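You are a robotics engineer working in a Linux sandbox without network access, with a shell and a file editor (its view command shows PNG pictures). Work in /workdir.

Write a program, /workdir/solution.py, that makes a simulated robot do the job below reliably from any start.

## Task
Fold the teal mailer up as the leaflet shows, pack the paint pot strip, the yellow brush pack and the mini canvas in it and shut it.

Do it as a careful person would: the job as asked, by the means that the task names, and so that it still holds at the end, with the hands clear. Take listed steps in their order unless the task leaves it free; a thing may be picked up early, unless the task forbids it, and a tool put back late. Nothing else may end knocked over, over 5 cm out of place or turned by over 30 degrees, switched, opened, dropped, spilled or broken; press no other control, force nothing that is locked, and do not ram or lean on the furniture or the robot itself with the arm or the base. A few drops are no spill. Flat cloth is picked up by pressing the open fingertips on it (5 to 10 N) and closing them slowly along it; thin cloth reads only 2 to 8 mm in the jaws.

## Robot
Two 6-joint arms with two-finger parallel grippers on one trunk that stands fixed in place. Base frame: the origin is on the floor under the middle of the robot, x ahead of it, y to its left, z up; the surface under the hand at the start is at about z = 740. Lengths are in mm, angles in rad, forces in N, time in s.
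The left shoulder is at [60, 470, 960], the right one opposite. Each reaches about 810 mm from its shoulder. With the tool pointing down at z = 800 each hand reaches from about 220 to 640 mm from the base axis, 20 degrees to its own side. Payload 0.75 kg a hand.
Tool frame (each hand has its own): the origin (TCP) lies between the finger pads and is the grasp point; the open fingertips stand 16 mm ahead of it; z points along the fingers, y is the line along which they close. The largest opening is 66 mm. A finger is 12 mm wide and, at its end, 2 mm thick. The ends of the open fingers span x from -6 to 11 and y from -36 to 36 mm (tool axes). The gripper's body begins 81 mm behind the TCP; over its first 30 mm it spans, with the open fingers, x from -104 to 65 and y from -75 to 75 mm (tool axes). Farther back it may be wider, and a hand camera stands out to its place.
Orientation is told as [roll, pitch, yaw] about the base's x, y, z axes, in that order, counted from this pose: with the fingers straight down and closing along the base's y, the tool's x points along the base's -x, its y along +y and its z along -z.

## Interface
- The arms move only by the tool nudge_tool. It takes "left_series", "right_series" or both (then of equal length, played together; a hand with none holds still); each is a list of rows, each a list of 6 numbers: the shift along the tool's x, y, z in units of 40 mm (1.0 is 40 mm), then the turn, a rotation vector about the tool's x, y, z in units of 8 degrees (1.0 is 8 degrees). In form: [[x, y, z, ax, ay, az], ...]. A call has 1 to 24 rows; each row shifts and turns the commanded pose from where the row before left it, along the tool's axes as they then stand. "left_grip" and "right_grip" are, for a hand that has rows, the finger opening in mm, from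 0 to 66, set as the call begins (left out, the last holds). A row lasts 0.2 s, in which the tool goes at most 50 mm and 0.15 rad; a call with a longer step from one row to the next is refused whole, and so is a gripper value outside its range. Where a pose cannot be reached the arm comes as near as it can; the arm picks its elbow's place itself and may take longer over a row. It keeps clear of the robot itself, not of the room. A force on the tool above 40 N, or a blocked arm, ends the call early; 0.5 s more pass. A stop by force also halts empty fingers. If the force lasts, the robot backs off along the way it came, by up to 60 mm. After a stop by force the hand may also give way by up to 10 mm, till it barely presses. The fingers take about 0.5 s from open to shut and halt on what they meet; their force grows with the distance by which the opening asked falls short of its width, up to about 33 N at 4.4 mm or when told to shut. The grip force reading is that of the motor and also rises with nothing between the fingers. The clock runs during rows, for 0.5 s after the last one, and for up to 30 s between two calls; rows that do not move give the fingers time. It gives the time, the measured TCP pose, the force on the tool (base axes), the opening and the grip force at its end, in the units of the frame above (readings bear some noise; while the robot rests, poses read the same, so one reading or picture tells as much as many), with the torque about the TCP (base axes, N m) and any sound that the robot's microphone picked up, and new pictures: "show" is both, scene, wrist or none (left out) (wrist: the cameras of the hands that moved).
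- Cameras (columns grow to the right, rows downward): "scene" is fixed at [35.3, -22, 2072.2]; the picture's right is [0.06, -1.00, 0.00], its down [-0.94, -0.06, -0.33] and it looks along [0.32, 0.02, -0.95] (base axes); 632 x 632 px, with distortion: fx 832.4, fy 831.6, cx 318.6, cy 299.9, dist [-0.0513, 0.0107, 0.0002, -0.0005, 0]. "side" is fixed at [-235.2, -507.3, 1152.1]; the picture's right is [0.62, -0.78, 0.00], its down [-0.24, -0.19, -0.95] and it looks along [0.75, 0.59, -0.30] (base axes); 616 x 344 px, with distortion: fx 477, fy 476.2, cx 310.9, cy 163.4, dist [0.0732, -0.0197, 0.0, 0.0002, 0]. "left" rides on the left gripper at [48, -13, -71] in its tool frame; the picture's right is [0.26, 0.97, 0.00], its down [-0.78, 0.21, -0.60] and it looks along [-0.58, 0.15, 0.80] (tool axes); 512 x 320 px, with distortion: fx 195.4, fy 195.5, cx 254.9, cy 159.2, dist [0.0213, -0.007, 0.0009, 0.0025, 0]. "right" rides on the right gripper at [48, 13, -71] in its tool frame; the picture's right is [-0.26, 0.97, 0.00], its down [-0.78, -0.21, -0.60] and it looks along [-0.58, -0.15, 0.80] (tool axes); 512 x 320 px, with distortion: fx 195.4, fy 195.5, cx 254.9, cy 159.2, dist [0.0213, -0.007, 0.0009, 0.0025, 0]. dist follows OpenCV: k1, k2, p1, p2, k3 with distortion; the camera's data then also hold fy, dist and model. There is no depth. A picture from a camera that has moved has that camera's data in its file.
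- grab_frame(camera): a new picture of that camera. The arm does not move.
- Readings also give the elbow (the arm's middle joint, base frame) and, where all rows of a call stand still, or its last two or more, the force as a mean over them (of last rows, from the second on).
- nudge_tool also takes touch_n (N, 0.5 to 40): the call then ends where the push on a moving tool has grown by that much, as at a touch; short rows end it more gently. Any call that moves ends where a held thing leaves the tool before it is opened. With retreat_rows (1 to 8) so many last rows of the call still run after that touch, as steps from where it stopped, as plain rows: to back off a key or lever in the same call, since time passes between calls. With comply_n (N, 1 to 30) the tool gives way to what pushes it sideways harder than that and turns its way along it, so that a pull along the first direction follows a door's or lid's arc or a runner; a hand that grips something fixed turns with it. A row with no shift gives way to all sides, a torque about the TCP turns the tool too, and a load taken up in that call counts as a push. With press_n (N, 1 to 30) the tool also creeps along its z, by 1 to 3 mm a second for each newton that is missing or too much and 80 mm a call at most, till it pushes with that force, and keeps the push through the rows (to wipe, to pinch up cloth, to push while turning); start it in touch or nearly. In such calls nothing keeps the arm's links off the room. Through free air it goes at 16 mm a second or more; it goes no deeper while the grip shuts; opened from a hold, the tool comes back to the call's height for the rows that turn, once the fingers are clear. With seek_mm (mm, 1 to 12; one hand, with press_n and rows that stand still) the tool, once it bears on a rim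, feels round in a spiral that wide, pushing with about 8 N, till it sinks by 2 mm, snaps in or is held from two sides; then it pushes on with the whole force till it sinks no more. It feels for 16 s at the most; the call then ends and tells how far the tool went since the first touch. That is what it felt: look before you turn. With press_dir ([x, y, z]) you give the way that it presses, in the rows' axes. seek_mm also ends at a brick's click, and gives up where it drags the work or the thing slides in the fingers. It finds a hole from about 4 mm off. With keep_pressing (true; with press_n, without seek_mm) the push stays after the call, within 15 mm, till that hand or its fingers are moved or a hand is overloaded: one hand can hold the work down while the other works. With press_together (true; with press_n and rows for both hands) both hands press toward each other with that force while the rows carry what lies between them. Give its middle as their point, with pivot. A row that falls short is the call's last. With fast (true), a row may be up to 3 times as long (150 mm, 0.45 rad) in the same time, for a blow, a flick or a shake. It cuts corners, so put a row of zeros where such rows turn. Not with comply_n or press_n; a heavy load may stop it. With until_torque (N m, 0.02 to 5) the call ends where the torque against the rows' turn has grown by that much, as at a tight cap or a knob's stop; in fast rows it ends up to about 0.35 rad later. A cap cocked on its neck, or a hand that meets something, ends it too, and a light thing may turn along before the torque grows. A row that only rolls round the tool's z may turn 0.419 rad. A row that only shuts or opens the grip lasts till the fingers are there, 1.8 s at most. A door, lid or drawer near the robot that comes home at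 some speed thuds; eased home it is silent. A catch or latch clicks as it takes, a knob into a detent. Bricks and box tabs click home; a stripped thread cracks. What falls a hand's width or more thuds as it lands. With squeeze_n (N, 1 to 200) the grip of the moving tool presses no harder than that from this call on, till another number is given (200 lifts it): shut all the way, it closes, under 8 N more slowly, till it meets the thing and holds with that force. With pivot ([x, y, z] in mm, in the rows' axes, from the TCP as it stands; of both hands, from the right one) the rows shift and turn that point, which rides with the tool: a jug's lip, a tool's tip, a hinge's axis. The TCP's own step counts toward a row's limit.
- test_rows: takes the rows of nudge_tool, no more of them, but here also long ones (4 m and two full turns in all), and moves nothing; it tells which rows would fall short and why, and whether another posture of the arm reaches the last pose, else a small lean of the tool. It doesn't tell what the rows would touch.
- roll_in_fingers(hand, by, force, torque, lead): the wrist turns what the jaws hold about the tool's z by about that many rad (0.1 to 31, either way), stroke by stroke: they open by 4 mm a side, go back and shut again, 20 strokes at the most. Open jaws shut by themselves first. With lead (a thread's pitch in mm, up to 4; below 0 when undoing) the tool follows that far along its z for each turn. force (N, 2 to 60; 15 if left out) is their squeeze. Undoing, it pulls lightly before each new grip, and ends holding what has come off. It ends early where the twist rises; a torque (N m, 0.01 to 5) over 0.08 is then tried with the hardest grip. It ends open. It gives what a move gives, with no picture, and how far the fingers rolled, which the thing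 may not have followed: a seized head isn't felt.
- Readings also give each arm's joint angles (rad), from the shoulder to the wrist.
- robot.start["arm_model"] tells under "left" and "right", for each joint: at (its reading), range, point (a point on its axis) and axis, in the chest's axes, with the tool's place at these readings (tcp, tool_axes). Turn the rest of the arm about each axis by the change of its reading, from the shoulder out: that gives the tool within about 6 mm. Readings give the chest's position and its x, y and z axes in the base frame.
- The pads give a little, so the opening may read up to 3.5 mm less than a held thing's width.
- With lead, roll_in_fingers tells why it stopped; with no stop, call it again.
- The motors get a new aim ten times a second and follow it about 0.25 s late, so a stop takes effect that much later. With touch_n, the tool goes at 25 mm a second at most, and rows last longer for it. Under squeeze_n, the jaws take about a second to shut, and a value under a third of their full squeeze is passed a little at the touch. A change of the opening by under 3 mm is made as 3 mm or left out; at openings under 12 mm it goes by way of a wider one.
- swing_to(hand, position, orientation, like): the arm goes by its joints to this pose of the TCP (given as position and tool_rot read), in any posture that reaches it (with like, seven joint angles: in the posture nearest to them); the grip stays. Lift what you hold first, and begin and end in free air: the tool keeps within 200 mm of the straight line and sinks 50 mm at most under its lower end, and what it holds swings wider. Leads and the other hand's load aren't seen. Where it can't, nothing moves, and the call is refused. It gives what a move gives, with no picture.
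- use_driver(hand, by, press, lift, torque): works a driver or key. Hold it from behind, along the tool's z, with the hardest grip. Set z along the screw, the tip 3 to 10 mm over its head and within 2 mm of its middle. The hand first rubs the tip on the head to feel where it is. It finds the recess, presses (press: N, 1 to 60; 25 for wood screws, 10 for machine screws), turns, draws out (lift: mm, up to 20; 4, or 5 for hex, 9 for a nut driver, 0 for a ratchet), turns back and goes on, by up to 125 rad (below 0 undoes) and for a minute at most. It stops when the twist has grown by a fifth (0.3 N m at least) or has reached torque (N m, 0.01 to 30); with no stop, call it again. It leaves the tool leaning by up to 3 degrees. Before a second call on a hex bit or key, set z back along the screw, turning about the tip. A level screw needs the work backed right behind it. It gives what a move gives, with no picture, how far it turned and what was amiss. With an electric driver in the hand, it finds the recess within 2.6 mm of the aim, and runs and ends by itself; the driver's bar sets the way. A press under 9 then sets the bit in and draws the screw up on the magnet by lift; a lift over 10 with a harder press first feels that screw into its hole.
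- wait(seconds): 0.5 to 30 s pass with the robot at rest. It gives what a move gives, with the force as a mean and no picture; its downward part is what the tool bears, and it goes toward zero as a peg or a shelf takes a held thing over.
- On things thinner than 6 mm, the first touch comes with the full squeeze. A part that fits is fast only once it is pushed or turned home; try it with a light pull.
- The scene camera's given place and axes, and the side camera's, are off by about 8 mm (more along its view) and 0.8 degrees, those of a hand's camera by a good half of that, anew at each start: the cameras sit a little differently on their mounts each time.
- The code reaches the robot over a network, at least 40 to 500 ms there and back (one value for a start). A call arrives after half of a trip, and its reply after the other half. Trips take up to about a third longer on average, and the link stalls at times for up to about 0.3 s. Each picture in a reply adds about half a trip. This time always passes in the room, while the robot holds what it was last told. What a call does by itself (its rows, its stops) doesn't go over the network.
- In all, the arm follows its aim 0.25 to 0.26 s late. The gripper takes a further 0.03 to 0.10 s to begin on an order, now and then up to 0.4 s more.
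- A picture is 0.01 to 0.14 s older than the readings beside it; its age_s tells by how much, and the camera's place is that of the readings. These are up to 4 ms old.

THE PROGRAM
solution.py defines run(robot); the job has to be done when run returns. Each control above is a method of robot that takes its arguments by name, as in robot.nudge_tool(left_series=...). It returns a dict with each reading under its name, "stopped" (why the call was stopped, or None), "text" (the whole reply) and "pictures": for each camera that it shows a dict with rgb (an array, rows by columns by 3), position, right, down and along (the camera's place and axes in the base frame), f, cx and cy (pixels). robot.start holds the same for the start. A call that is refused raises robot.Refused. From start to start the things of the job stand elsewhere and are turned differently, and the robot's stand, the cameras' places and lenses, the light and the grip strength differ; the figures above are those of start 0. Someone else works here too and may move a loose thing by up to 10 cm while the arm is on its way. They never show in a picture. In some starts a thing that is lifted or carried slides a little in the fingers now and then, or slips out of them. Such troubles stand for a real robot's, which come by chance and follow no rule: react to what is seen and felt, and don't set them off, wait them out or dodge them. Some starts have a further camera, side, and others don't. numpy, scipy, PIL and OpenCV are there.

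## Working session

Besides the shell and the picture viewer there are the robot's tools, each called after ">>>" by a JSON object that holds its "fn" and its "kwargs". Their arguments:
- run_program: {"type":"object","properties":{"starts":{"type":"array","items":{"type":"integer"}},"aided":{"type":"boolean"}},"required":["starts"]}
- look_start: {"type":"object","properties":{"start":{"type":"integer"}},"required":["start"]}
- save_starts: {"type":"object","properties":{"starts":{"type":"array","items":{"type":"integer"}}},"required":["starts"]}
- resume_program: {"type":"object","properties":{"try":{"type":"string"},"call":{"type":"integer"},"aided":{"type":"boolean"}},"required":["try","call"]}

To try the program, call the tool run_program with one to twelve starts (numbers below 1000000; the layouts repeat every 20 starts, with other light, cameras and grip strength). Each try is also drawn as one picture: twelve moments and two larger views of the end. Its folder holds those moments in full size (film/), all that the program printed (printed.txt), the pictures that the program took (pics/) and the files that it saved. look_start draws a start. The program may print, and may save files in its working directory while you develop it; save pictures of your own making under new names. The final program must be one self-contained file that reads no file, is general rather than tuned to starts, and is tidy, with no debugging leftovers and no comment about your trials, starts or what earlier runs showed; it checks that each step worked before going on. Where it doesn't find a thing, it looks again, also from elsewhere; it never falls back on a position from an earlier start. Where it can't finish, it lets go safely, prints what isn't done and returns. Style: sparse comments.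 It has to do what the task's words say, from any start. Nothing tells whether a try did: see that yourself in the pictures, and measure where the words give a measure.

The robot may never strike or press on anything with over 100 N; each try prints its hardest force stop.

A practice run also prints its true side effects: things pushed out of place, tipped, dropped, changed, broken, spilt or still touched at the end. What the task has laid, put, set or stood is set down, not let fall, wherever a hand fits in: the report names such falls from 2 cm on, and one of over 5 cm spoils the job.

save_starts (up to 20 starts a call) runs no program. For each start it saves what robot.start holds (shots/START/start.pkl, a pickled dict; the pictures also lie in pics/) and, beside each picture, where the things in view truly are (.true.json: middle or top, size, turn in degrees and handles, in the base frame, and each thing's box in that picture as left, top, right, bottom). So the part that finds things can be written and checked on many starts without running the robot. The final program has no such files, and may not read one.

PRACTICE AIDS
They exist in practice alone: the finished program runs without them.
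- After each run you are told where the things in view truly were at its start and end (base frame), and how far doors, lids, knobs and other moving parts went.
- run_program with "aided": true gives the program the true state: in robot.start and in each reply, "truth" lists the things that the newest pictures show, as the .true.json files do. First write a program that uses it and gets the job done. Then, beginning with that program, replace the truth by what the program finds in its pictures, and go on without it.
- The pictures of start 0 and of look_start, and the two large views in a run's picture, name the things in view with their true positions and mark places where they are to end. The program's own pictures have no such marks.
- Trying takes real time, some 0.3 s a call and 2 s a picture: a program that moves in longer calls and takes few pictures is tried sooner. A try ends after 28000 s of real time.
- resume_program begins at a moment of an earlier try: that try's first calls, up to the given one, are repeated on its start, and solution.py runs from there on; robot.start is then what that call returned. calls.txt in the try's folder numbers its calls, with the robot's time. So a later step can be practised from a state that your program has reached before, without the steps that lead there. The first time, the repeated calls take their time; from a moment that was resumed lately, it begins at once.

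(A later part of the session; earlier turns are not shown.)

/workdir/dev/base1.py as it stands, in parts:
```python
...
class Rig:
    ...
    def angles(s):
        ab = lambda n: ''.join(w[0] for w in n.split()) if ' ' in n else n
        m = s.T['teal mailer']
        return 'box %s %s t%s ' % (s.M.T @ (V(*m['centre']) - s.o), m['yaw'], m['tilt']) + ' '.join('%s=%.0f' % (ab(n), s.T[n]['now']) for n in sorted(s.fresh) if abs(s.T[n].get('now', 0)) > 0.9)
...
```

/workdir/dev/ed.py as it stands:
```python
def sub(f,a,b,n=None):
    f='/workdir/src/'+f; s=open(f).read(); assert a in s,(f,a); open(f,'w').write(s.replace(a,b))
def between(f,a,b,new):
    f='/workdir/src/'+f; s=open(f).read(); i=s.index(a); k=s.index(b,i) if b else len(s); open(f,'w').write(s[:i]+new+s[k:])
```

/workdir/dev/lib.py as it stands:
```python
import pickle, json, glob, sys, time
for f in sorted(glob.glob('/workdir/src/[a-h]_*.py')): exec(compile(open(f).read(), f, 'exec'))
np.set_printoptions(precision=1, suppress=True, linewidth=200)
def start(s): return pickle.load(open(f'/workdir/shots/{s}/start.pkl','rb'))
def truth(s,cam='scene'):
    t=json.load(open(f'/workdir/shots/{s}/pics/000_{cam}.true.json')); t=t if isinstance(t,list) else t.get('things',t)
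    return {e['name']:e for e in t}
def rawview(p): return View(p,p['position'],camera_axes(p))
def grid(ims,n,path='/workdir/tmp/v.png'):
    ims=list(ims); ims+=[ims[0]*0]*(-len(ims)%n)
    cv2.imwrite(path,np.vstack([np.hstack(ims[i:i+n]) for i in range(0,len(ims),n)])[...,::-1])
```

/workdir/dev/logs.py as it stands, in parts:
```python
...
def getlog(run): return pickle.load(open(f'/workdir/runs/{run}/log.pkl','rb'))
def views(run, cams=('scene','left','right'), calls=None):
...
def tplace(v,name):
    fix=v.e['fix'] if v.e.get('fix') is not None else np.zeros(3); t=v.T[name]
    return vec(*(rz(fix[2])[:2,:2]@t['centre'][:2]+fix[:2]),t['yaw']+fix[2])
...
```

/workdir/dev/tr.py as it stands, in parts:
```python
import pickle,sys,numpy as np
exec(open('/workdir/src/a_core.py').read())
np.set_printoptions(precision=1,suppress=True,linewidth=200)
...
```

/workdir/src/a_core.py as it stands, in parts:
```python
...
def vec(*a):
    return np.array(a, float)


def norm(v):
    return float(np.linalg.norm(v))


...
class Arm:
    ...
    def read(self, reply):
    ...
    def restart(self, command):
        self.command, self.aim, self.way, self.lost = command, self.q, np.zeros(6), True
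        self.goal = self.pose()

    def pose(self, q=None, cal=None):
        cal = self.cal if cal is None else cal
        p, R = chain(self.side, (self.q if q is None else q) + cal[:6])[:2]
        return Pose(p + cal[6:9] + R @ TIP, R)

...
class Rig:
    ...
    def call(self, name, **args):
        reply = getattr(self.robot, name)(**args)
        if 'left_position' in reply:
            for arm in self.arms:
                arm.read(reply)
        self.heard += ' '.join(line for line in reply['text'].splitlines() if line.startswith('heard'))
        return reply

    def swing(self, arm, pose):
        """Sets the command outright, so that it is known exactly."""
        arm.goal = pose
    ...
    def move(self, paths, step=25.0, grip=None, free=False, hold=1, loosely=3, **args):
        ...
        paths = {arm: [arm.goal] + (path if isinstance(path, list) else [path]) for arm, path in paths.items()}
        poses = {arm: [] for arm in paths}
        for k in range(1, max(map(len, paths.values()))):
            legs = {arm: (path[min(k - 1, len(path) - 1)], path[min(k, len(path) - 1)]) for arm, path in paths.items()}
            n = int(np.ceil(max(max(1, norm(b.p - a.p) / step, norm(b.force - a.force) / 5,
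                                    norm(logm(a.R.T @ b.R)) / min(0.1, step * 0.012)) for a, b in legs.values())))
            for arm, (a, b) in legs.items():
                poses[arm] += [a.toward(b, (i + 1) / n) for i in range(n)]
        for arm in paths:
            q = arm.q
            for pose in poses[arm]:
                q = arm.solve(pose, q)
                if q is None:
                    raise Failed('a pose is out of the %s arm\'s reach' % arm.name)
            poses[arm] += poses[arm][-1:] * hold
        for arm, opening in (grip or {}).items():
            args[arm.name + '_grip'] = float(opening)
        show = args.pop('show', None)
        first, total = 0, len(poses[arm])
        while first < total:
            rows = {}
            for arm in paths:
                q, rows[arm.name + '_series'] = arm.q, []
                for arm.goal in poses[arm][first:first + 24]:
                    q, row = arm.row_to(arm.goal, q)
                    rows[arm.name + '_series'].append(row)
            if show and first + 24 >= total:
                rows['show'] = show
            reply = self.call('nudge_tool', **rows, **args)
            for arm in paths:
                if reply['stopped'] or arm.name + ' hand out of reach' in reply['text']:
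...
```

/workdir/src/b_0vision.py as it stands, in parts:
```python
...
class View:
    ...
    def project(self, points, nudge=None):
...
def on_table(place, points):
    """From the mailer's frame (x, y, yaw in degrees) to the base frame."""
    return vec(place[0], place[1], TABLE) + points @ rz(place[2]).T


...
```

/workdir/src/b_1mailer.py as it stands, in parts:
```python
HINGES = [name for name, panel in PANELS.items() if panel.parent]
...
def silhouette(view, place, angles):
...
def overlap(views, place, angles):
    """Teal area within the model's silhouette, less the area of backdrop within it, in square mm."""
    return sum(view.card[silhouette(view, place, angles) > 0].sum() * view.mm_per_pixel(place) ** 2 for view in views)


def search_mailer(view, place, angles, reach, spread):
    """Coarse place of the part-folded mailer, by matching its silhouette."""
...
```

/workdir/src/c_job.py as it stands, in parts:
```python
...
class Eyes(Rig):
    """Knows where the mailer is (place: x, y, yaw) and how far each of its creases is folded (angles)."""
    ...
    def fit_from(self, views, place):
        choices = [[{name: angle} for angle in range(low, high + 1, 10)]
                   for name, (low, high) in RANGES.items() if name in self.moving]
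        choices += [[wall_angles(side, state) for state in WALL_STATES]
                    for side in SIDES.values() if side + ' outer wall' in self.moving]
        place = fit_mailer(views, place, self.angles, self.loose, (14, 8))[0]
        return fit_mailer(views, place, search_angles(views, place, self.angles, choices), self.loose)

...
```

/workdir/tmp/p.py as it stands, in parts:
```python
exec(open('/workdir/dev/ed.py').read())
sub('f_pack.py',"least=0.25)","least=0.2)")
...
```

>>> {"fn": "resume_program", "kwargs": {"try": "072_start4", "call": 346, "aided": true}}

```text
start 4: the program ran to its end; ended at 937 s after 70 calls; force stops 0; side effects: none; picture: runs/076_start4/film.png
truly, at the start (base frame, mm): teal mailer middle [328.0, 43.0, 741.0], turned -63.0 degrees; paint pot strip middle [355.0, 326.0, 749.0], turned -169.0 degrees; teal mailer inside top [332.0, 45.0, 743.0], turned -63.0 degrees; yellow brush pack middle [410.0, -327.0, 748.0], turned 97.0 degrees; mini canvas middle [550.0, -226.0, 748.0], turned 8.0 degrees; teal mailer left outer wall middle [268.0, 162.0, 741.0], turned to 0.0 degrees (shut 90.0, open 0.0); teal mailer left back ear middle [350.0, 197.0, 741.0], turned to 0.0 degrees (shut 90.0, open 0.0); teal mailer back wall middle [409.0, 85.0, 741.0], turned to -0.0 degrees (shut 90.0, open 0.0); teal mailer left wall top middle [253.0, 191.0, 741.0], turned to 0.0 degrees (shut 90.0, open 0.0); teal mailer right front ear middle [306.0, -111.0, 741.0], turned to -0.0 degrees (shut 90.0, open 0.0); teal mailer left inner wall middle [238.0, 220.0, 741.0], turned to 0.0 degrees (shut 90.0, open 0.0); teal mailer left front ear middle [191.0, 116.0, 741.0], turned to -0.0 degrees (shut 90.0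, open 0.0); teal mailer left lid wing middle [439.0, 227.0, 741.0], turned to 0.0 degrees (shut 90.0, open 0.0); teal mailer right wall top middle [403.0, -105.0, 741.0], turned to 0.0 degrees (shut 90.0, open 0.0); teal mailer front wall middle [247.0, 2.0, 741.0], turned to 0.0 degrees (shut 90.0, open 0.0); teal mailer right inner wall middle [418.0, -133.0, 741.0], turned to 0.0 degrees (shut 90.0, open 0.0)
truly, at the end (base frame, mm): teal mailer middle [433.0, 8.0, 741.0], turned -88.0 degrees; paint pot strip middle [452.0, 451.0, 749.0], turned 0.0 degrees; teal mailer inside top [437.0, 8.0, 743.0], turned -88.0 degrees; yellow brush pack middle [494.0, -450.0, 748.0], turned 0.0 degrees; mini canvas middle [316.0, -449.0, 748.0], turned 180.0 degrees; teal mailer left lid wing middle [490.0, 124.0, 862.0], turned to 3.9 degrees (shut 90.0, open 0.0); teal mailer right lid wing middle [501.0, -104.0, 862.0], turned to 0.2 degrees (shut 90.0, open 0.0); teal mailer left wall top middle [429.0, 108.0, 801.0], turned to 80.2 degrees (shut 90.0, open 0.0); teal mailer right wall top middle [437.0, -92.0, 801.0], turned to 79.9 degrees (shut 90.0, open 0.0); teal mailer right front ear middle [403.0, -94.0, 770.0], turned to 89.5 degrees (shut 90.0, open 0.0); teal mailer left front ear middle [395.0, 106.0, 770.0], turned to 89.5 degrees (shut 90.0, open 0.0); teal mailer left outer wall middle [429.0, 111.0, 771.0], turned to 89.6 degrees (shut 90.0, open 0.0); teal mailer right outer wall middle [437.0, -96.0, 771.0], turned to 89.6 degrees (shut 90.0, open 0.0); teal mailer left inner wall middle [429.0, 104.0, 773.0], turned to 99.0 degrees (shut 90.0, open 0.0); teal mailer right inner wall middle [437.0, -89.0, 773.0], turned to 99.3 degrees (shut 90.0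, open 0.0); teal mailer right back ear middle [471.0, -91.0, 770.0], turned to 89.5 degrees (shut 90.0, open 0.0)
truly, parts that move: teal mailer left outer wall turns from 90 (shut) to 0 (open) degrees: 0 at the start, 0 to 89.6 on the way, 89.6 at the end; teal mailer left back ear turns from 90 (shut) to 0 (open) degrees: 0 at the start, 0 to 0 on the way, 0 at the end; teal mailer back wall turns from 90 (shut) to 0 (open) degrees: -0 at the start, -0 to 88.5 on the way, 88.5 at the end; teal mailer left wall top turns from 90 (shut) to 0 (open) degrees: 0 at the start, 0 to 80.2 on the way, 80.2 at the end; teal mailer right front ear turns from 90 (shut) to 0 (open) degrees: -0 at the start, -0 to 91.9 on the way, 89.5 at the end; teal mailer left inner wall turns from 90 (shut) to 0 (open) degrees: 0 at the start, 0 to 99.1 on the way, 99 at the end; teal mailer left front ear turns from 90 (shut) to 0 (open) degrees: -0 at the start, -0 to 89.6 on the way, 89.5 at the end; teal mailer left lid wing turns from 90 (shut) to 0 (open) degrees: 0 at the start, 0 to 4 on the way, 3.9 at the end
Trouble with the right side wall: test
416 HALT end
```

```bash
cd /workdir && for r in 075_start4 076_start4; do echo == $r; grep -E "sprung|side wall|TROUBLE|let_go|SOUND" runs/$r/lines.txt | sed 's/  */ /g; s/L \[-[56][0-9] [^|]*| R/R/; s/fold_side_wall.//' | cut -c1-150; done
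```

```text
== 075_start4
 372 > the right side wall
 389 raise_sprung_wall R [ -11 -212 40] e[ 0 -2 -1] F[-3 -2 2] w66.0 | box [ 0 -1 0] t0 z1 bw=88 fw=90 rbe=81 rfe=84 row=29 rwt=63
 390 raise_sprung_wall R [ -11 -141 41] e[1 0 0] F[-3 -4 3] w66.0 | box [ 0 -1 0] t0 z0 bw=88 fw=90 rbe=84 rfe=86 riw=3 row=44 rwt=92
 391 raise_sprung_wall R [ -12 -123 51] e[ 0 0 -1] F[-1 -1 -2] w66.0 | box [ 0 -1 0] t0 z0 bw=88 fw=90 rbe=86 rfe=87 riw=4 row=58 rwt=92
 392 raise_sprung_wall R [ -13 -107 59] e[-1 0 0] F[-1 -2 -2] w66.0 | box [ 0 -1 0] t0 z0 bw=88 fw=90 rbe=86 rfe=88 riw=4 row=60 rwt=95
 393 raise_sprung_wall R [-12 -92 61] e[ 0 -2 -1] F[-3 -5 2] w62.2 | box [ 0 -1 0] t0 z1 bw=88 fw=90 rbe=88 rfe=88 riw=4 row=72 rwt=92
 394 raise_sprung_wall R [-11 -81 60] e[ 1 -2 -1] F[-3 -5 2] w56.4 | box [ 0 -1 0] t0 z1 bw=88 fw=90 rbe=89 rfe=90 riw=3 row=89 rwt=82
 395 raise_sprung_wall R [-10 -77 52] e[0 0 1] F[-3 -6 1] w56.2 | box [ 0 -1 0] t0 z1 bw=88 fw=90 rbe=90 rfe=90 riw=5 row=90 rwt=98
403 SOUND seat_wall heard: click, click
415 right side wall [421 14 1] err[ 0 0 -1] rbe=90/85 row=90/91 rwt=81/80 riw=98/96
415 TROUBLE end [('<lambda>', 1838)]
== 076_start4
 346 > the right side wall
 366 TROUBLE test [(', 1229)]
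 367 attempt/let_go R [-10 -93 19] e[1 1 1] F[ 0 0 -2] w46.3 | box [4 0 2] t0 z1 fw=90 rbe=89 rfe=89 riw=70 row=88 rwt=82
 368 attempt/let_go R [-19 -94 46] e[ 2 -1 0] F[ 4 5 -2] w46.3 | box [3 0 1] t0 z1 fw=90 rbe=89 rfe=89 riw=58 row=84 rwt=71
 369 attempt/let_go R [-48 -97 118] e[ 1 -2 -2] F[ 3 5 -1] w46.3 | box [3 0 1] t0 z1 bw=88 fw=90 rfe=89 riw=47 row=52 rwt=57
 370 attempt/let_go L [-55 45 28] e[ 6 -3 8] F[ 0 -1 -3] w27.8 | box [3 0 1] t0 z0 bw=88 fw=90 rfe=89 riw=47 row=52 rwt=57
 371 attempt/let_go L [-51 55 64] e[ 5 -1 8] F[ 3 -4 -3] w27.8 | box [3 0 1] t0 z0 fw=90 llw=4 rfe=89 riw=47 row=52 rwt=57
 372 attempt/let_go L [-49 88 145] e[4 2 8] F[ 4 -4 -1] w27.8 | box [3 0 1] t0 z0 llw=4 rbe=86 rfe=89 riw=47 row=52 rwt=57
378 right side wall [428 9 1] err[0 0 0] row=52/49 rwt=57/50 riw=47/55
 378 > the right side wall
 390 raise_sprung_wall R [ -10 -212 39] e[ 1 -2 -1] F[-3 -1 2] w66.0 | box [ 1 -1 0] t0 z1 bw=88 fw=90 rbe=86 rfe=89 riw=47 row=52 rwt=57
 391 raise_sprung_wall R [ -12 -139 41] e[-1 2 0] F[-4 -3 2] w66.0 | box [2 0 1] t0 z1 fw=90 rbe=86 rfe=89 riw=47 row=52 rwt=57
 392 raise_sprung_wall R [ -13 -120 52] e[-1 2 0] F[-1 -1 -3] w66.0 | box [2 0 1] t0 z1 fw=90 rbe=86 rfe=89 riw=47 row=52 rwt=57
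 393 raise_sprung_wall R [ -14 -104 60] e[-2 2 0] F[-1 -1 -3] w66.0 | box [2 0 1] t0 z1 fw=90 rbe=86 rfe=89 riw=48 row=56 rwt=59
 394 raise_sprung_wall R [-13 -91 60] e[-1 -1 -1] F[-4 -5 0] w62.2 | box [2 0 1] t0 z1 fw=90 rbe=88 rfe=89 riw=47 row=72 rwt=57
 395 raise_sprung_wall R [-11 -80 59] e[ 1 -1 -1] F[-3 -5 1] w56.4 | box [2 0 1] t0 z1 fw=90 rbe=89 rfe=90 riw=47 row=89 rwt=57
 396 raise_sprung_wall R [ -9 -78 50] e[ 1 -1 -1] F[-3 -6 2] w56.2 | box [2 0 1] t0 z1 fw=90 rbe=90 rfe=90 riw=49 row=89 rwt=62
404 SOUND seat_wall heard: click, click
416 right side wall [435 7 2] err[0 0 0] row=90/91 rwt=80/82 riw=99/96
416 TROUBLE end [('<lambda>', 1838)]
```

```bash
cd /workdir && cat > tmp/t8.py <<'E'
exec(open('/workdir/dev/logs.py').read())
log=getlog('076_start4')
for e in log:
    if 364<=e['n']<=375:
        L=e['left']; print(e['n'],e['where'],np.round(np.degrees(L['cmd']-L['q']),2).tolist(),np.round(np.degrees(L['aim']-L['q']),2).tolist(),L['way'], L['goal'][2])
        print('    ',[l[:150] for l in e['text'].splitlines() if not re.match(r'(left|right|t:|chest|t )',l)])
E
python3 tmp/t8.py; sed -n '/^367/,/^371/p' runs/076_start4/calls.txt | cut -c1-300 | head
```

```text
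364 ['fold_side_wall', 'half'] [0.3, -0.51, -0.45, -0.88, 0.61, 0.63] [0.12, 1.65, 0.84, -0.76, 0.45, -0.3] [ 1. -1. -1.  1. -1.  1.] [  0.2  -0.8 -15. ]
     ['stopped in row 5 (right hand): the held thing left the tool; the commanded pose is now the measured one']
365 ['half', 'swing'] [0.29, -0.5, -0.47, -0.88, 0.63, 0.63] [0.11, 1.66, 0.82, -0.76, 0.46, -0.3] [ 1. -1. -1.  1. -1.  1.] [  0.2  -0.8 -15. ]
     []
366 ['fold_side_wall', 'half'] [0.31, -0.53, -0.42, -1.03, 0.57, 0.67] [0.13, 1.63, 0.87, -0.92, 0.41, -0.26] [ 1. -1. -1.  1. -1.  1.] [  0.2  -0.8 -15. ]
     []
367 ['attempt', 'let_go'] [0.3, -0.54, -0.4, -1.02, 0.56, 0.65] [0.12, 1.62, 0.89, -0.91, 0.4, -0.28] [ 1. -1. -1.  1. -1.  1.] [  0.2  -0.8 -15. ]
     []
368 ['attempt', 'let_go'] [0.22, -0.49, -0.48, -0.95, 0.68, 0.63] [0.04, 1.67, 0.81, -0.84, 0.51, -0.3] [ 1. -1. -1.  1. -1.  1.] [  0.2  -0.8 -15. ]
     []
369 ['attempt', 'let_go'] [0.24, -0.51, -0.45, -0.98, 0.62, 0.77] [0.06, 1.66, 0.83, -0.87, 0.46, -0.16] [ 1. -1. -1.  1. -1.  1.] [  0.2  -0.8 -15. ]
     []
370 ['attempt', 'let_go'] [0.04, -1.56, -0.83, -0.82, 0.36, 0.77] [0.39, 0.59, 0.43, -0.69, 0.19, -0.16] [-1. -1. -1.  1. -1.  1.] [0. 0. 0.]
     []
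371 ['attempt', 'let_go'] [0.11, -1.35, -0.32, -1.1, 0.69, 1.05] [0.47, 0.76, 0.18, -0.61, -0.04, 0.12] [-1. -1.  1. -1.  1.  1.] [0. 0. 0.]
     []
372 ['attempt', 'let_go'] [0.2, -1.06, -0.65, -0.77, 0.94, 0.83] [0.55, 0.92, -0.1, -0.29, 0.21, -0.1] [-1. -1.  1. -1.  1.  1.] [0. 0. 0.]
     []
373 ['attempt', 'survey'] [0.27, -1.0, -0.68, -1.31, 0.88, 1.07] [0.62, 0.67, -0.16, -1.28, 0.14, 0.91] [-1. -1.  1.  1.  1. -1.] [0. 0. 0.]
     []
374 ['attempt', 'survey'] [0.47, -0.69, -1.09, -1.34, 0.66, 1.41] [0.83, 0.81, -0.58, -1.35, -0.12, 1.25] [-1. -1.  1.  1.  1. -1.] [0. 0. 0.]
     []
375 ['attempt', 'survey'] [1.01, 0.35, -1.95, -1.53, 0.78, 1.77] [0.78, 0.77, -0.6, -1.04, 0.54, 0.79] [ 1.  1. -1. -1. -1.  1.] [0. 0. 0.]
     []
367 831.4 s nudge_tool
368 833.3 s nudge_tool
369 836.0 s nudge_tool
370 838.0 s nudge_tool
371 840.0 s nudge_tool
```

```bash
cd /workdir && python3 - <<'E'
exec(open('dev/ed.py').read())
f='a_core.py'
sub(f,'''            rows = {}
            for arm in paths:
''','''            rows = {}
            for arm in poses:
''')
sub(f,'''            for arm in paths:
                if reply['stopped'] or arm.name + ' hand out of reach' in reply['text']:
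                    arm.restart(arm.q)
                    self.swing(arm, arm.pose())
''','''            for arm in self.arms:
                if reply['stopped'] or arm.name + ' hand out of reach' in reply['text']:
                    poses.setdefault(arm, [arm.goal] * total)
                    arm.restart(arm.q)
                    if arm in paths:
                        self.swing(arm, arm.pose())
''')
E
cat > tmp/t8.py <<'E'
exec(open('/workdir/dev/logs.py').read())
log=getlog('076_start4')
for e in log:
    if 360<=e['n']<=368: print(e['n'], e['left']['felt'])
E
python3 tmp/t8.py; grep -c "STOP" runs/070*/lines.txt; grep -h "STOP" runs/070*/lines.txt | cut -c1-150;  awk '$1>=185 && $1<=212' runs/070_start0/lines.txt | sed 's/  */ /g' | cut -c1-170
```

```text
360 [0.7 2.2 7.8]
361 [-1.3  1.5  8.8]
362 [-0.3  2.3  6.8]
363 [0.1 2.7 6.7]
364 [0.3 0.2 5.9]
365 [ 0.1 -1.7 -0.6]
366 [ 0.8 -1.5 -1.3]
367 [ 0.7 -1.   0.1]
368 [ 0.  -1.  -0.6]
runs/070_start0/lines.txt:0
runs/070_start1/lines.txt:0
runs/070_start16/lines.txt:0
runs/070_start4/lines.txt:1
runs/070_start6/lines.txt:0
runs/070_start8/lines.txt:0
359 STOP ['fold_side_wall', 'seat_wall'] stopped in row 3 (right hand): the force on the tool passed its limit at 48 N (the reading
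185 placing blank agai [408 11 0] err[0 0 0] 
 185 > creasing the front wall
 186 crease_front_wall/take_wing L [ 21 235 128] e[0 2 1] F[-3 1 1] w43.6 | box [0 0 0] t0 z0 lbe=-44 llw=5
 187 crease_front_wall/take_wing L [ 63 149 108] e[ 0 -1 0] F[-2 2 2] w43.6 | box [0 0 0] t0 z0 bw=88 lbe=-44 llw=5
 188 crease_front_wall/take_wing L [ 65 115 107] e[ 1 1 -1] F[-3 1 3] w43.6 | box [0 0 0] t0 z0 bw=88 lbe=-44 llw=5
 189 take_wing/pinch L [ 65 115 107] e[ 1 1 -1] F[ 4 -1 0] w1.8 | box [ 1 0 -1] t0 z1 bw=88 lbe=-44 llw=4
 190 crease_front_wall/press R [-75 -25 71] e[0 0 1] F[-1 -3 2] w0.0 | box [ 1 0 -1] t0 z1 bw=88 lbe=-44 llw=4
 191 crease_front_wall/press R [-77 -25 14] e[-2 0 0] F[-1 -4 1] w0.0 | box [ 1 0 -1] t0 z1 bw=88 lbe=-44 llw=4
 192 crease_front_wall/press R [-73 -24 15] e[2 1 1] F[ 0 -2 2] w0.0 | box [ 1 0 -1] t0 z1 bw=88 lbe=-44 llw=4
 193 crease_front_wall/press R [-75 -27 14] e[ 0 -2 0] F[0 1 0] w0.0 | box [ 1 0 -1] t0 z1 bw=88 lbe=-44 llw=4
 194 crease_front_wall/press R [-75 -26 14] e[ 0 -1 0] F[ 0 -1 2] w0.0 | box [ 1 0 -1] t0 z1 bw=88 lbe=-44 llw=4
 195 crease_front_wall/press R [-75 -25 6] e[0 0 3] F[-3 -5 15] w0.0 | box [ 2 2 -1] t0 z1 bw=88 lbe=-44 llw=4
 196 crease_front_wall/press R [-75 -25 6] e[0 0 0] F[ 1 -1 24] w0.0 | box [ 2 2 -1] t0 z1 bw=88 lbe=-44 llw=4
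 197 crease_front_wall/sweep L [ 41 116 128] e[ 1 2 -3] F[ 6 -1 -6] w1.8 | R [-75 -25 7] e[0 0 0] F[-2 -2 15] w0.0 | box [ 1 1 -1] t11 z12 bw=90 fw=11 lbe=-44 llw=4
 198 crease_front_wall/sweep L [ -6 116 155] e[-1 2 -2] F[ 5 0 -5] w1.8 | R [-76 -25 6] e[0 0 0] F[-4 -2 17] w0.0 | box [-6 1 -1] t30 z31 bw=91 fw=30 lbe=-44 llw=4
 199 crease_front_wall/sweep L [-66 117 165] e[ 1 3 -1] F[ 4 1 -4] w1.8 | R [-76 -25 7] e[-1 0 0] F[-3 -1 14] w0.0 | box [-22 2 0] t51 z49 bw=90 fw=51 lbe=-44 llw=4
 201 ease/sweep L [ 6 117 151] e[ 1 3 -1] F[-4 1 0] w1.8 | R [-76 -25 6] e[0 0 0] F[ 1 0 24] w0.0 | box [-5 2 -1] t26 z27 bw=88 fw=26 lbe=-44 llw=4
 202 crease_front_wall/unpress R [-80 -28 15] e[ 0 1 -2] F[ 2 4 -4] w0.0 | box [-4 2 -1] t26 z28 bw=88 fw=26 lbe=-44 llw=4
 203 crease_front_wall/unpress R [-80 -28 54] e[ 0 1 -2] F[ 1 0 -4] w0.0 | box [-4 2 -1] t26 z28 bw=88 fw=26 lbe=-44 llw=4
 204 ease/sweep L [ 65 116 107] e[ 0 2 -1] F[-4 0 2] w1.8 | box [ 1 1 -1] t1 z1 bw=88 fw=26 lbe=-44 llw=4
 205 crease_front_wall/release_wing L [ 65 116 107] e[1 2 0] F[-1 0 1] w60.1 | box [ 1 1 -1] t0 z0 bw=88 fw=26 lbe=-44 llw=4
 206 crease_front_wall/release_wing L [ 65 185 137] e[ 1 1 -1] F[ 4 -1 -4] w60.1 | box [ 1 1 -1] t0 z0 bw=88 fw=26 lbe=-44 llw=4
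 207 attempt/survey L [-39 271 162] e[-1 0 0] F[ 5 0 -2] w60.1 | R [ -68 -300 170] e[0 0 0] F[ 3 1 -1] w0.0 | box [ 1 1 -1] t0 z0 lbe=-44 llw=4
 208 attempt/survey L [-72 300 169] e[ 0 1 -1] F[ 3 -1 0] w60.1 | R [ -68 -300 170] e[0 0 0] F[ 2 2 -1] w0.0 | box [ 1 1 -1] t0 z0 lbe=-44 llw=4
 209 attempt/survey L [-73 300 169] e[-1 1 -1] F[ 2 0 -2] w66.1 | R [ -68 -300 170] e[0 0 0] F[ 2 1 -1] w66.1 | box [ 1 1 -1] t0 z0 llw=4 rbe=-44
212 creasing front wal [410 12 -1] err[-1 0 0] fw=26/8
 212 > creasing the front wall
```

```bash
cd /workdir && cat dev/lib.py; cat > tmp/t9.py <<'E'
exec(open('/workdir/dev/logs.py').read())
vs=list(views('070_start0',calls={210,211,212}))
e=getlog('070_start0')[213]
place=e['place']; ang=dict(e['angles'])
ims=[]
for v in vs:
    im=v.raw.copy()
    for fw,col in ((8,(255,0,0)),(26,(255,255,0))):
        m=silhouette(v,place,{**ang,'front wall':fw})
        cs,_=cv2.findContours(m,cv2.RETR_LIST,cv2.CHAIN_APPROX_NONE); cv2.drawContours(im,cs,-1,col,1)
    c=np.uint8((np.nan_to_num(v.card)+1)*127)[...,None].repeat(3,2)
    if v.cam=='scene':
        p=v.project(on_table(place,vec(0,0,0))).astype(int); sl=np.s_[p[1]-80:p[1]+80,p[0]-128:p[0]+128]
        im,c=(cv2.resize(a[sl],(512,320),interpolation=cv2.INTER_NEAREST) for a in (im,c))
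    ims.append(np.hstack([im,c]))
cv2.imwrite('tmp/v.png',np.vstack(ims)[...,::-1])
print([ (fw,[round(overlap([v],place,{**ang,'front wall':fw})) for v in vs]) for fw in range(0,50,8)])
E
python3 tmp/t9.py
```

```text
import pickle, json, glob, sys, time
for f in sorted(glob.glob('/workdir/src/[a-h]_*.py')): exec(compile(open(f).read(), f, 'exec'))
np.set_printoptions(precision=1, suppress=True, linewidth=200)
def start(s): return pickle.load(open(f'/workdir/shots/{s}/start.pkl','rb'))
def truth(s,cam='scene'):
    t=json.load(open(f'/workdir/shots/{s}/pics/000_{cam}.true.json')); t=t if isinstance(t,list) else t.get('things',t)
    return {e['name']:e for e in t}
def rawview(p): return View(p,p['position'],camera_axes(p))
def grid(ims,n,path='/workdir/tmp/v.png'):
    ims=list(ims); ims+=[ims[0]*0]*(-len(ims)%n)
    cv2.imwrite(path,np.vstack([np.hstack(ims[i:i+n]) for i in range(0,len(ims),n)])[...,::-1])
[(0, [80850, 74066, 70017]), (8, [81473, 74493, 70432]), (16, [82056, 74748, 70789]), (24, [82162, 75008, 71269]), (32, [81223, 73972, 70460]), (40, [79452, 72473, 69241]), (48, [77313, 70859, 67633])]
```

View /workdir/tmp/v.png

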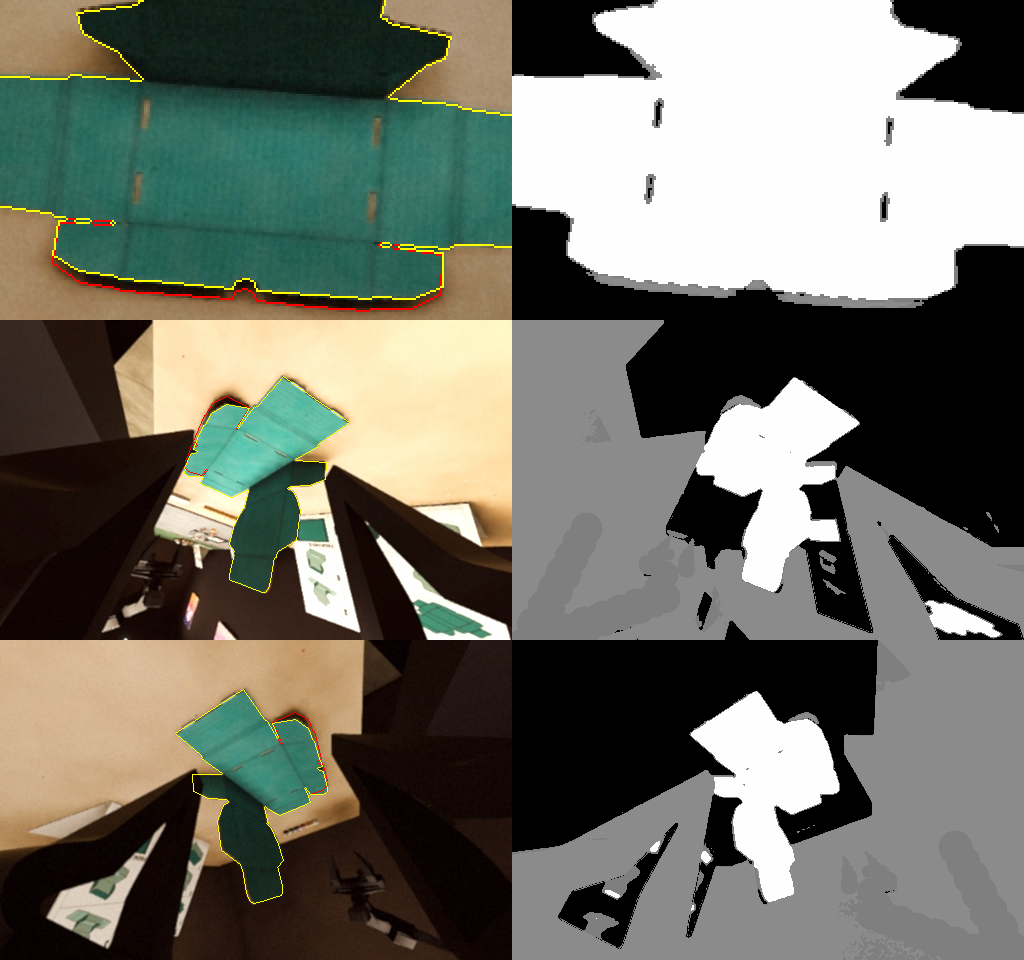

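```bash
cd /workdir && sed -n 63,231p src/b_0vision.py
```

```text
def colour_features(rgb):
    """Red over blue, green over red and brightness, as logarithms."""
    r, g, b = np.log(rgb + 10).transpose(2, 0, 1)
    return np.dstack([r - b, g - r, (r + g + b) / 3])


class View:
    """A picture with the best known pose of its camera. card is 1 on teal, -1 on the backdrop and near 0 elsewhere."""

    def __init__(self, picture, place, axes):
        self.lens = {k: picture[k] for k in ('f', 'cx', 'cy')}
        self.lens.update(fy=picture.get('fy', picture['f']), dist=picture.get('dist', np.zeros(5)))
        self.c, self.R = place, axes
        self.rgb = cv2.GaussianBlur(picture['rgb'].astype(np.float32), (0, 0), 0.7)
        self.table = self.table_colour()
        warm, _, light = (colour_features(self.rgb) - self.table).transpose(2, 0, 1)
        teal = (self.rgb[..., 1] - self.rgb[..., 0]) / (self.rgb[..., 1] + self.rgb[..., 0] + 20)
        backdrop = (teal < 0.03) & (((warm > -0.17) & (light > -1.1)) | (light > -0.2))
        self.card = np.float32(np.where(teal > 0.12, 1, np.where(backdrop, -1, 0.1 * (light < -1.4))))

    def hide(self, balls):
        """Leaves out what lies behind these balls."""
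        hidden = np.zeros(self.card.shape, np.uint8)
        for middle, radius in balls:
            if self.depth(middle) > 1.2 * radius:
                cv2.circle(hidden, tuple(int(x) for x in np.clip(self.project(middle), -9000, 9000)),
                           int(self.lens['f'] * radius / self.depth(middle)), 1, -1)
        self.card[hidden > 0], self.rgb[hidden > 0] = 0, 0

    def project(self, points, nudge=None):
        c, R = (self.c, self.R) if nudge is None else (self.c + nudge[:3], expm(nudge[3:]) @ self.R)
        X = (points - c) @ R
        depth = np.maximum(X[..., 2], 1)
        x, y = X[..., 0] / depth, X[..., 1] / depth
        k1, k2, p1, p2, k3 = self.lens['dist']
        r2 = np.minimum(x * x + y * y, 3.2)
        g = 1 + r2 * (k1 + r2 * (k2 + r2 * k3))
        return np.stack([self.lens['f'] * (x * g + 2 * p1 * x * y + p2 * (r2 + 2 * x * x)) + self.lens['cx'],
                         self.lens['fy'] * (y * g + p1 * (r2 + 2 * y * y) + 2 * p2 * x * y) + self.lens['cy']], -1)

    def depth(self, points):
        return (points - self.c) @ self.R[:, 2]

    def mm_per_pixel(self, place):
        return norm(self.c - vec(place[0], place[1], TABLE + 30)) / self.lens['f']

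    def nudge(self, d):
        self.c, self.R = self.c + d[:3], expm(d[3:]) @ self.R

    def table_colour(self):
        features = colour_features(self.rgb[::4, ::4]).reshape(-1, 3)
        warm, green, light = features.T
        table = (warm > 0.25) & (warm < 1.2) & (green < 0) & (green > -0.45) & (light > 4.4)
        return np.float32(np.median(features[table], 0) if table.sum() > 200 else (0.5, -0.2, 5))

    def from_above(self, image, middle, half, res, z):
        """The image as it lies on the level z: rows run along x, columns along y."""
        ticks = np.arange(-half, half + 1e-6, res)
        x, y = np.meshgrid(middle[0] + ticks, middle[1] + ticks, indexing='ij')
        points = np.stack([x, y, np.full_like(x, z)], -1)
        pixels = np.where(self.depth(points)[..., None] > 20, self.project(points), -9)
        return sample(image, pixels)


def sample(image, pixels):
    pixels = pixels.astype(np.float32)
    return cv2.remap(image, pixels[..., 0], pixels[..., 1], cv2.INTER_LINEAR, borderValue=(np.nan,) * 4)


def along_polygon(corners, spacing):
    """Points on a polygon's sides, and the sides' directions."""
    points, ways = [], []
    for a, b in zip(corners, np.roll(corners, -1, 0)):
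        n = int(norm(b - a) / spacing)
        points += [a + (b - a) * (i + 0.5) / n for i in range(n)]
        ways += [unit(b - a)] * n
    return np.array(points), np.array(ways)


def on_table(place, points):
    """From the mailer's frame (x, y, yaw in degrees) to the base frame."""
    return vec(place[0], place[1], TABLE) + points @ rz(place[2]).T


def search_blank(view, middle, half, yaws):
    """Coarse place of the flat blank, by matching its shape."""
    res = 5.0
    card = np.nan_to_num(view.from_above(view.card, middle, half, res, TABLE + CARD))
    area, pad, best = np.sum(card > 0.5), 66, (0, None)
    score = np.pad(np.where(card < 0, card / 2, card * (card > 0.5)), pad)
    for yaw in yaws:
        shape = np.zeros((2 * pad + 1,) * 2, np.uint8)
        corners = OUTLINE @ rz(yaw)[:2, :2].T / res + pad
        cv2.fillPoly(shape, [np.round(corners[:, ::-1] * 16).astype(np.int32)], 1, shift=4)
        match = cv2.matchTemplate(score, shape.astype(np.float32), cv2.TM_CCORR)
        i, j = np.unravel_index(match.argmax(), match.shape)
        if match[i, j] > best[0]:
            best = match[i, j], vec(middle[0] - half + i * res, middle[1] - half + j * res, yaw)
    return best[1] if best[0] > max(0.6 * area, 400) else None


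def edge_normals(view, points, ways):
    at = view.project(points)
    t = view.project(points + ways) - at
    return at, np.c_[-t[:, 1], t[:, 0]] / (np.linalg.norm(t, axis=1)[:, None] + 1e-9)


def card_edges(view, at, normal, radius):
    """Where the card ends and the backdrop begins, looked for along each outward normal."""
    d = np.arange(-radius - 3, radius + 3.01, 0.5)
    lines = at[:, None] + normal[:, None] * d[None, :, None]
    red, card = sample(view.rgb, lines)[..., 0], sample(view.card, lines)
    rise = (red[:, 8:-4] - red[:, 4:-8]) / (np.maximum(red[:, 12:], red[:, 8:-4]) + 60)
    ok = (card[:, :-12] > 0.05) & (card[:, 12:] < -0.5)
    score = np.nan_to_num(rise) * (1 - 0.3 * (d[6:-6] / radius) ** 2)
    k, i = np.clip((score * ok).argmax(1), 1, score.shape[1] - 2), np.arange(len(at))
    a, b, c = score[i, k - 1], score[i, k], score[i, k + 1]
    offset = d[6:-6][k] + 0.25 * np.clip((c - a) / (2 * b - a - c + 1e-9), -1, 1)
    return ok[i, k] & (b > 0.08) & (b >= np.maximum(a, c)), at + normal * offset[:, None]


def fit_camera_to_blank(view, place, radii=(16, 11, 7, 4, 3, 3)):
    """Moves the view's camera till the blank's outline fits. Returns the fit's information matrix."""
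    flat, ways = along_polygon(OUTLINE, 4)
    points = on_table(place, np.c_[flat, np.full(len(flat), CARD)])
    ways = np.c_[ways, np.zeros(len(ways))] @ rz(place[2]).T
    outward = np.cross([0, 0, 1.0], ways)
    scale = vec(1, 1, 1, 0.005, 0.005, 0.005)
    for radius in radii:
        at, normal = edge_normals(view, points, ways)
        normal *= np.sign(np.sum(normal * (view.project(points + outward) - at), 1))[:, None]
        good, target = card_edges(view, at, normal, radius)
        good &= view.depth(points) > 20
        if good.sum() < 50:
            return None
        damping = 0.3 if radius > 8 else 0.02
        fit = least_squares(lambda x: np.r_[np.sum((view.project(points[good], x * scale) - target[good])
                                                   * normal[good], 1), x * damping],
                            np.zeros(6), loss='cauchy', f_scale=max(0.5, radius / 5))
        view.nudge(fit.x * scale)
    if np.median(np.abs(fit.fun[:-6])) > 0.5:
        return None
    J = fit.jac / scale
    return J.T @ J


def sight_blank(view, place, half=450, spread=9):
    """The camera's pose in the blank's frame and the weight of that measurement, or None."""
    found = search_blank(view, place, half, place[2] + np.arange(-spread, spread + 1, 3))
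    if found is None:
        return None
    c, R = view.c, view.R
    information = fit_camera_to_blank(view, found)
    if information is None:
        return None
    rays = (on_table(found, np.array([[0, 0, 0], [0, 99, 0], [0, -99, 0]])) - view.c) @ view.R @ R.T
    middle, a, b = c + rays * (TABLE - c[2]) / rays[:, 2:]
    seen = vec(middle[0], middle[1], np.degrees(np.arctan2(b[0] - a[0], a[1] - b[1])))
    M = rz(found[2])
    frame = np.kron(np.eye(2), M)
    floor = np.diag(np.r_[[0.7] * 3, np.radians([0.2] * 3)] ** 2)
    covariance = frame.T @ np.linalg.inv(information) @ frame * 4 + floor
    return (M.T @ (view.c - vec(found[0], found[1], TABLE)), M.T @ view.R,
            np.linalg.inv(np.linalg.cholesky(covariance)), seen)


def sight_error(sight, c, R, place):
    M = rz(place[2])
    return sight[2] @ np.r_[M.T @ (c - vec(place[0], place[1], TABLE)) - sight[0], logm(M.T @ R @ sight[1].T)]
```

```bash
cd /workdir && cat > dev/surveys.py <<'E'
exec(open('/workdir/dev/logs.py').read())
from multiprocessing import Pool
ab = lambda n: ''.join(w[0] for w in n.split()) if ' ' in n else n
if len(sys.argv)>2: exec(open(sys.argv[2]).read())
def one(run):
    log=getlog(run); out=[]; errs=[]
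    ns=[e['n'] for e in log if e['name']=='grab_frame' and e['where'][-1]=='survey' and 'scene' in e['pictures']]
    V={v.n:v for v in views(run,calls={n+k for n in ns for k in range(3)})}
    before={}
    for n in ns:
        if n+2 not in V: continue
        vs=[V[n],V[n+1],V[n+2]]; e=vs[2].e; T=vs[2].T
        j=Eyes.__new__(Eyes); j.angles=dict(e['angles']); j.loose=set(e['loose']); j.place=e['place']
        j.moving={h for h in j.loose if h in T and (abs(T[h]['now']-before.get(h,0))>6 or abs(T[h]['now']-j.angles[h])>15)}
        before={h:T[h]['now'] for h in HINGES if h in T}
        found=search_mailer(vs[0],j.place,j.angles,200,45)
        starts=[found] if norm(found-j.place)<12 else [found,j.place]
        place,ang,agree=max([j.fit_from(vs,p) for p in starts],key=lambda f:overlap(vs,*f[:2]))
        t=tplace(vs[2],'teal mailer'); t[2]=(t[2]+270)%360-180
        bad=['%s=%.0f/%.0f'%(ab(h),T[h]['now'],ang[h]) for h in j.moving if abs(T[h]['now']-ang[h])>6]
        errs+=[abs(T[h]['now']-ang[h]) for h in j.moving]
        if bad or np.abs(t-place).max()>2.2 or agree<200: out.append('%d %s %d %s'%(n,np.round(t-place),agree,' '.join(bad)))
    return '%s mean %.2f: '%(run,np.mean(errs))+'; '.join(out)
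with Pool(2) as p:
    for r in p.imap(one,[r.split('/')[-1] for pat in sys.argv[1].split(',') for r in sorted(glob.glob('/workdir/runs/'+pat))]): print(r,flush=True)
E
export OMP_NUM_THREADS=1; time python3 dev/surveys.py '070*'
python3 - <<'E'
exec(open('dev/ed.py').read())
sub('b_0vision.py','''    ok = (card[:, :-12] > 0.05) & (card[:, 12:] < -0.5)
''','''    inside = np.nan_to_num(card[:, :-12])
    shadow = (inside < 0.5) & (np.maximum.accumulate(inside, 1) > 0.9)
    ok = (inside > 0.05) & ~shadow & (card[:, 12:] < -0.5)
''')
E
python3 dev/surveys.py '070*'
```

```text
070_start0 mean 4.30: 210 [-1.  0.  0.] 643 fw=26/8
070_start1 mean 3.13: 334 [ 0. -0. -0.] 828 lwt=81/64; 367 [1. 0. 0.] 900 rbe=90/83
070_start16 mean 2.14: 343 [ 0. -1.  0.] 963 lbe=90/82; 376 [ 0. -0.  1.] 930 rwt=81/91
070_start4 mean 9.77: 272 [-0. -0.  0.] 835 rfe=70/81; 370 [-0. -1. -0.] 874 rfe=84/8; 448 [-0. -1.  0.] 837 rbe=78/22 rfe=85/2
070_start6 mean 2.19: 
070_start8 mean 3.04: 369 [0. 0. 1.] 804 lbe=90/82 lfe=90/83; 404 [ 1. -1.  0.] 828 rfe=90/79; 592 [ 1. -0.  0.] 809 rlw=92/84
070_start0 mean 1.96: 
070_start1 mean 3.07: 334 [ 0. -0. -0.] 780 lwt=81/64
070_start16 mean 2.11: 343 [ 0. -1.  0.] 932 lbe=90/82; 376 [-0. -1.  1.] 904 rwt=81/91
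070_start4 mean 6.74: 272 [-0. -0.  0.] 728 rfe=70/81; 448 [-0. -1.  0.] 759 rbe=78/24 rfe=85/3
070_start6 mean 1.95: 
070_start8 mean 2.47: 369 [1. 0. 1.] 760 lfe=90/82; 592 [1. 0. 0.] 759 rlw=92/85
real	0m45.792s
user	1m26.193s
sys	0m1.124s
```

```bash
cd /workdir && grep -n "shadow" src/b_0vision.py && grep -n "setdefault" src/a_core.py && dev/sum 070_start1 070_start8 | grep -vE "aside|ears|side wall"
```

```text
177:    shadow = (inside < 0.5) & (np.maximum.accumulate(inside, 1) > 0.9)
178:    ok = (inside > 0.05) & ~shadow & (card[:, 12:] < -0.5)
310:                    poses.setdefault(arm, [arm.goal] * total)
== 070_start1
13 cal [270.8 -28.3 1.3] [-4. -0.2 0.1]
98 placing blank [327 -5 -1] err[0 0 0] 
121 raising wing [327 -4 -1] err[1 0 0] llw=40/37
161 back wall [326 -3 -2] err[1 -1 0] bw=87/87 lbe=-40/-43 llw=4/4 rbe=-40/-44
173 placing blank agai [408 10 1] err[1 0 0] 
200 creasing front wal [409 12 2] err[1 0 1] fw=26/21
232 front wall [415 13 0] err[0 0 0] fw=94/96 lfe=-37/-39 rfe=-37/-40
374 locate pps [455. 452. 180.] err [0. -1.] 0 5
401 packing paint pot [417 13 1] err[0 0 0] item [26. 0.] yaw 0 z12 tilt 0
406 locate ybp [487. -441. 5.] err [8. -12.] 5 5
438 packing yellow bru [413 12 0] err[1 1 0] item [-12. -12.] yaw 0 z11 tilt 0
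467 packing yellow bru [407 11 0] err[1 1 0] item [-6. 6.] yaw 0 z11 tilt 0
472 locate mc [320. -451. 0.] err [-0. 2.] 0 5
503 packing mini canva [407 11 0] err[0 1 0] item [4. -0.] yaw 0 z29 tilt 4
532 tuck flap [407 15 1] err[1 0 0] tf=65/65
559 left wing of lid [409 19 1] err[1 1 0] llw=93/91
588 right wing of lid [409 18 0] err[0 0 0] rlw=94/89
604 lowering lid [409 18 0] err[1 0 0] lid=52/54 tf=59/55
625 shutting lid [416 21 -2] err[1 0 0] lid=91/88 tf=88/86
625 FINISHED
== 070_start8
13 cal [276.9 105. 14.4] [-4.4 -2. -0.3]
41 locate mc [257. -255. 25.] err [-1. 0.] 0 5
73 placing blank [331 3 -2] err[1 0 0] 
96 raising wing [334 6 -3] err[0 0 0] 
119 raising wing [335 7 -4] err[1 0 0] llw=42/38
167 back wall [334 5 -5] err[1 0 0] bw=87/86 lbe=-44/-47 llw=4/2 rbe=-44/-43
181 placing blank agai [415 13 0] err[1 1 0] 
209 creasing front wal [416 17 -8] err[2 1 0] fw=7/7
235 creasing front wal [417 17 -7] err[1 0 0] fw=25/21
268 front wall [421 16 -9] err[1 1 0] fw=94/94 lfe=-37/-37 rfe=-37/-38
434 packing paint pot [422 14 0] err[1 0 0] item [26. -0.] yaw 0 z12 tilt 0
439 locate ybp [494. -449. 0.] err [1. -3.] 0 5
472 packing yellow bru [418 13 -1] err[1 0 1] item [-12. -9.] yaw 0 z11 tilt 0
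477 locate mc [320. -450. 0.] err [-0. 2.] 0 5
510 packing mini canva [417 14 -1] err[1 0 1] item [1. 6.] yaw 1 z29 tilt 4
539 tuck flap [417 14 -1] err[1 0 0] tf=66/64
566 left wing of lid [415 12 -3] err[1 -1 0] llw=90/88
594 right wing of lid [417 11 -3] err[1 0 0] rlw=92/84
611 lowering lid [417 10 -3] err[1 0 0] lid=50/52
634 shutting lid [415 14 -5] err[1 0 0] lid=91/87 tf=89/86
634 FINISHED
```

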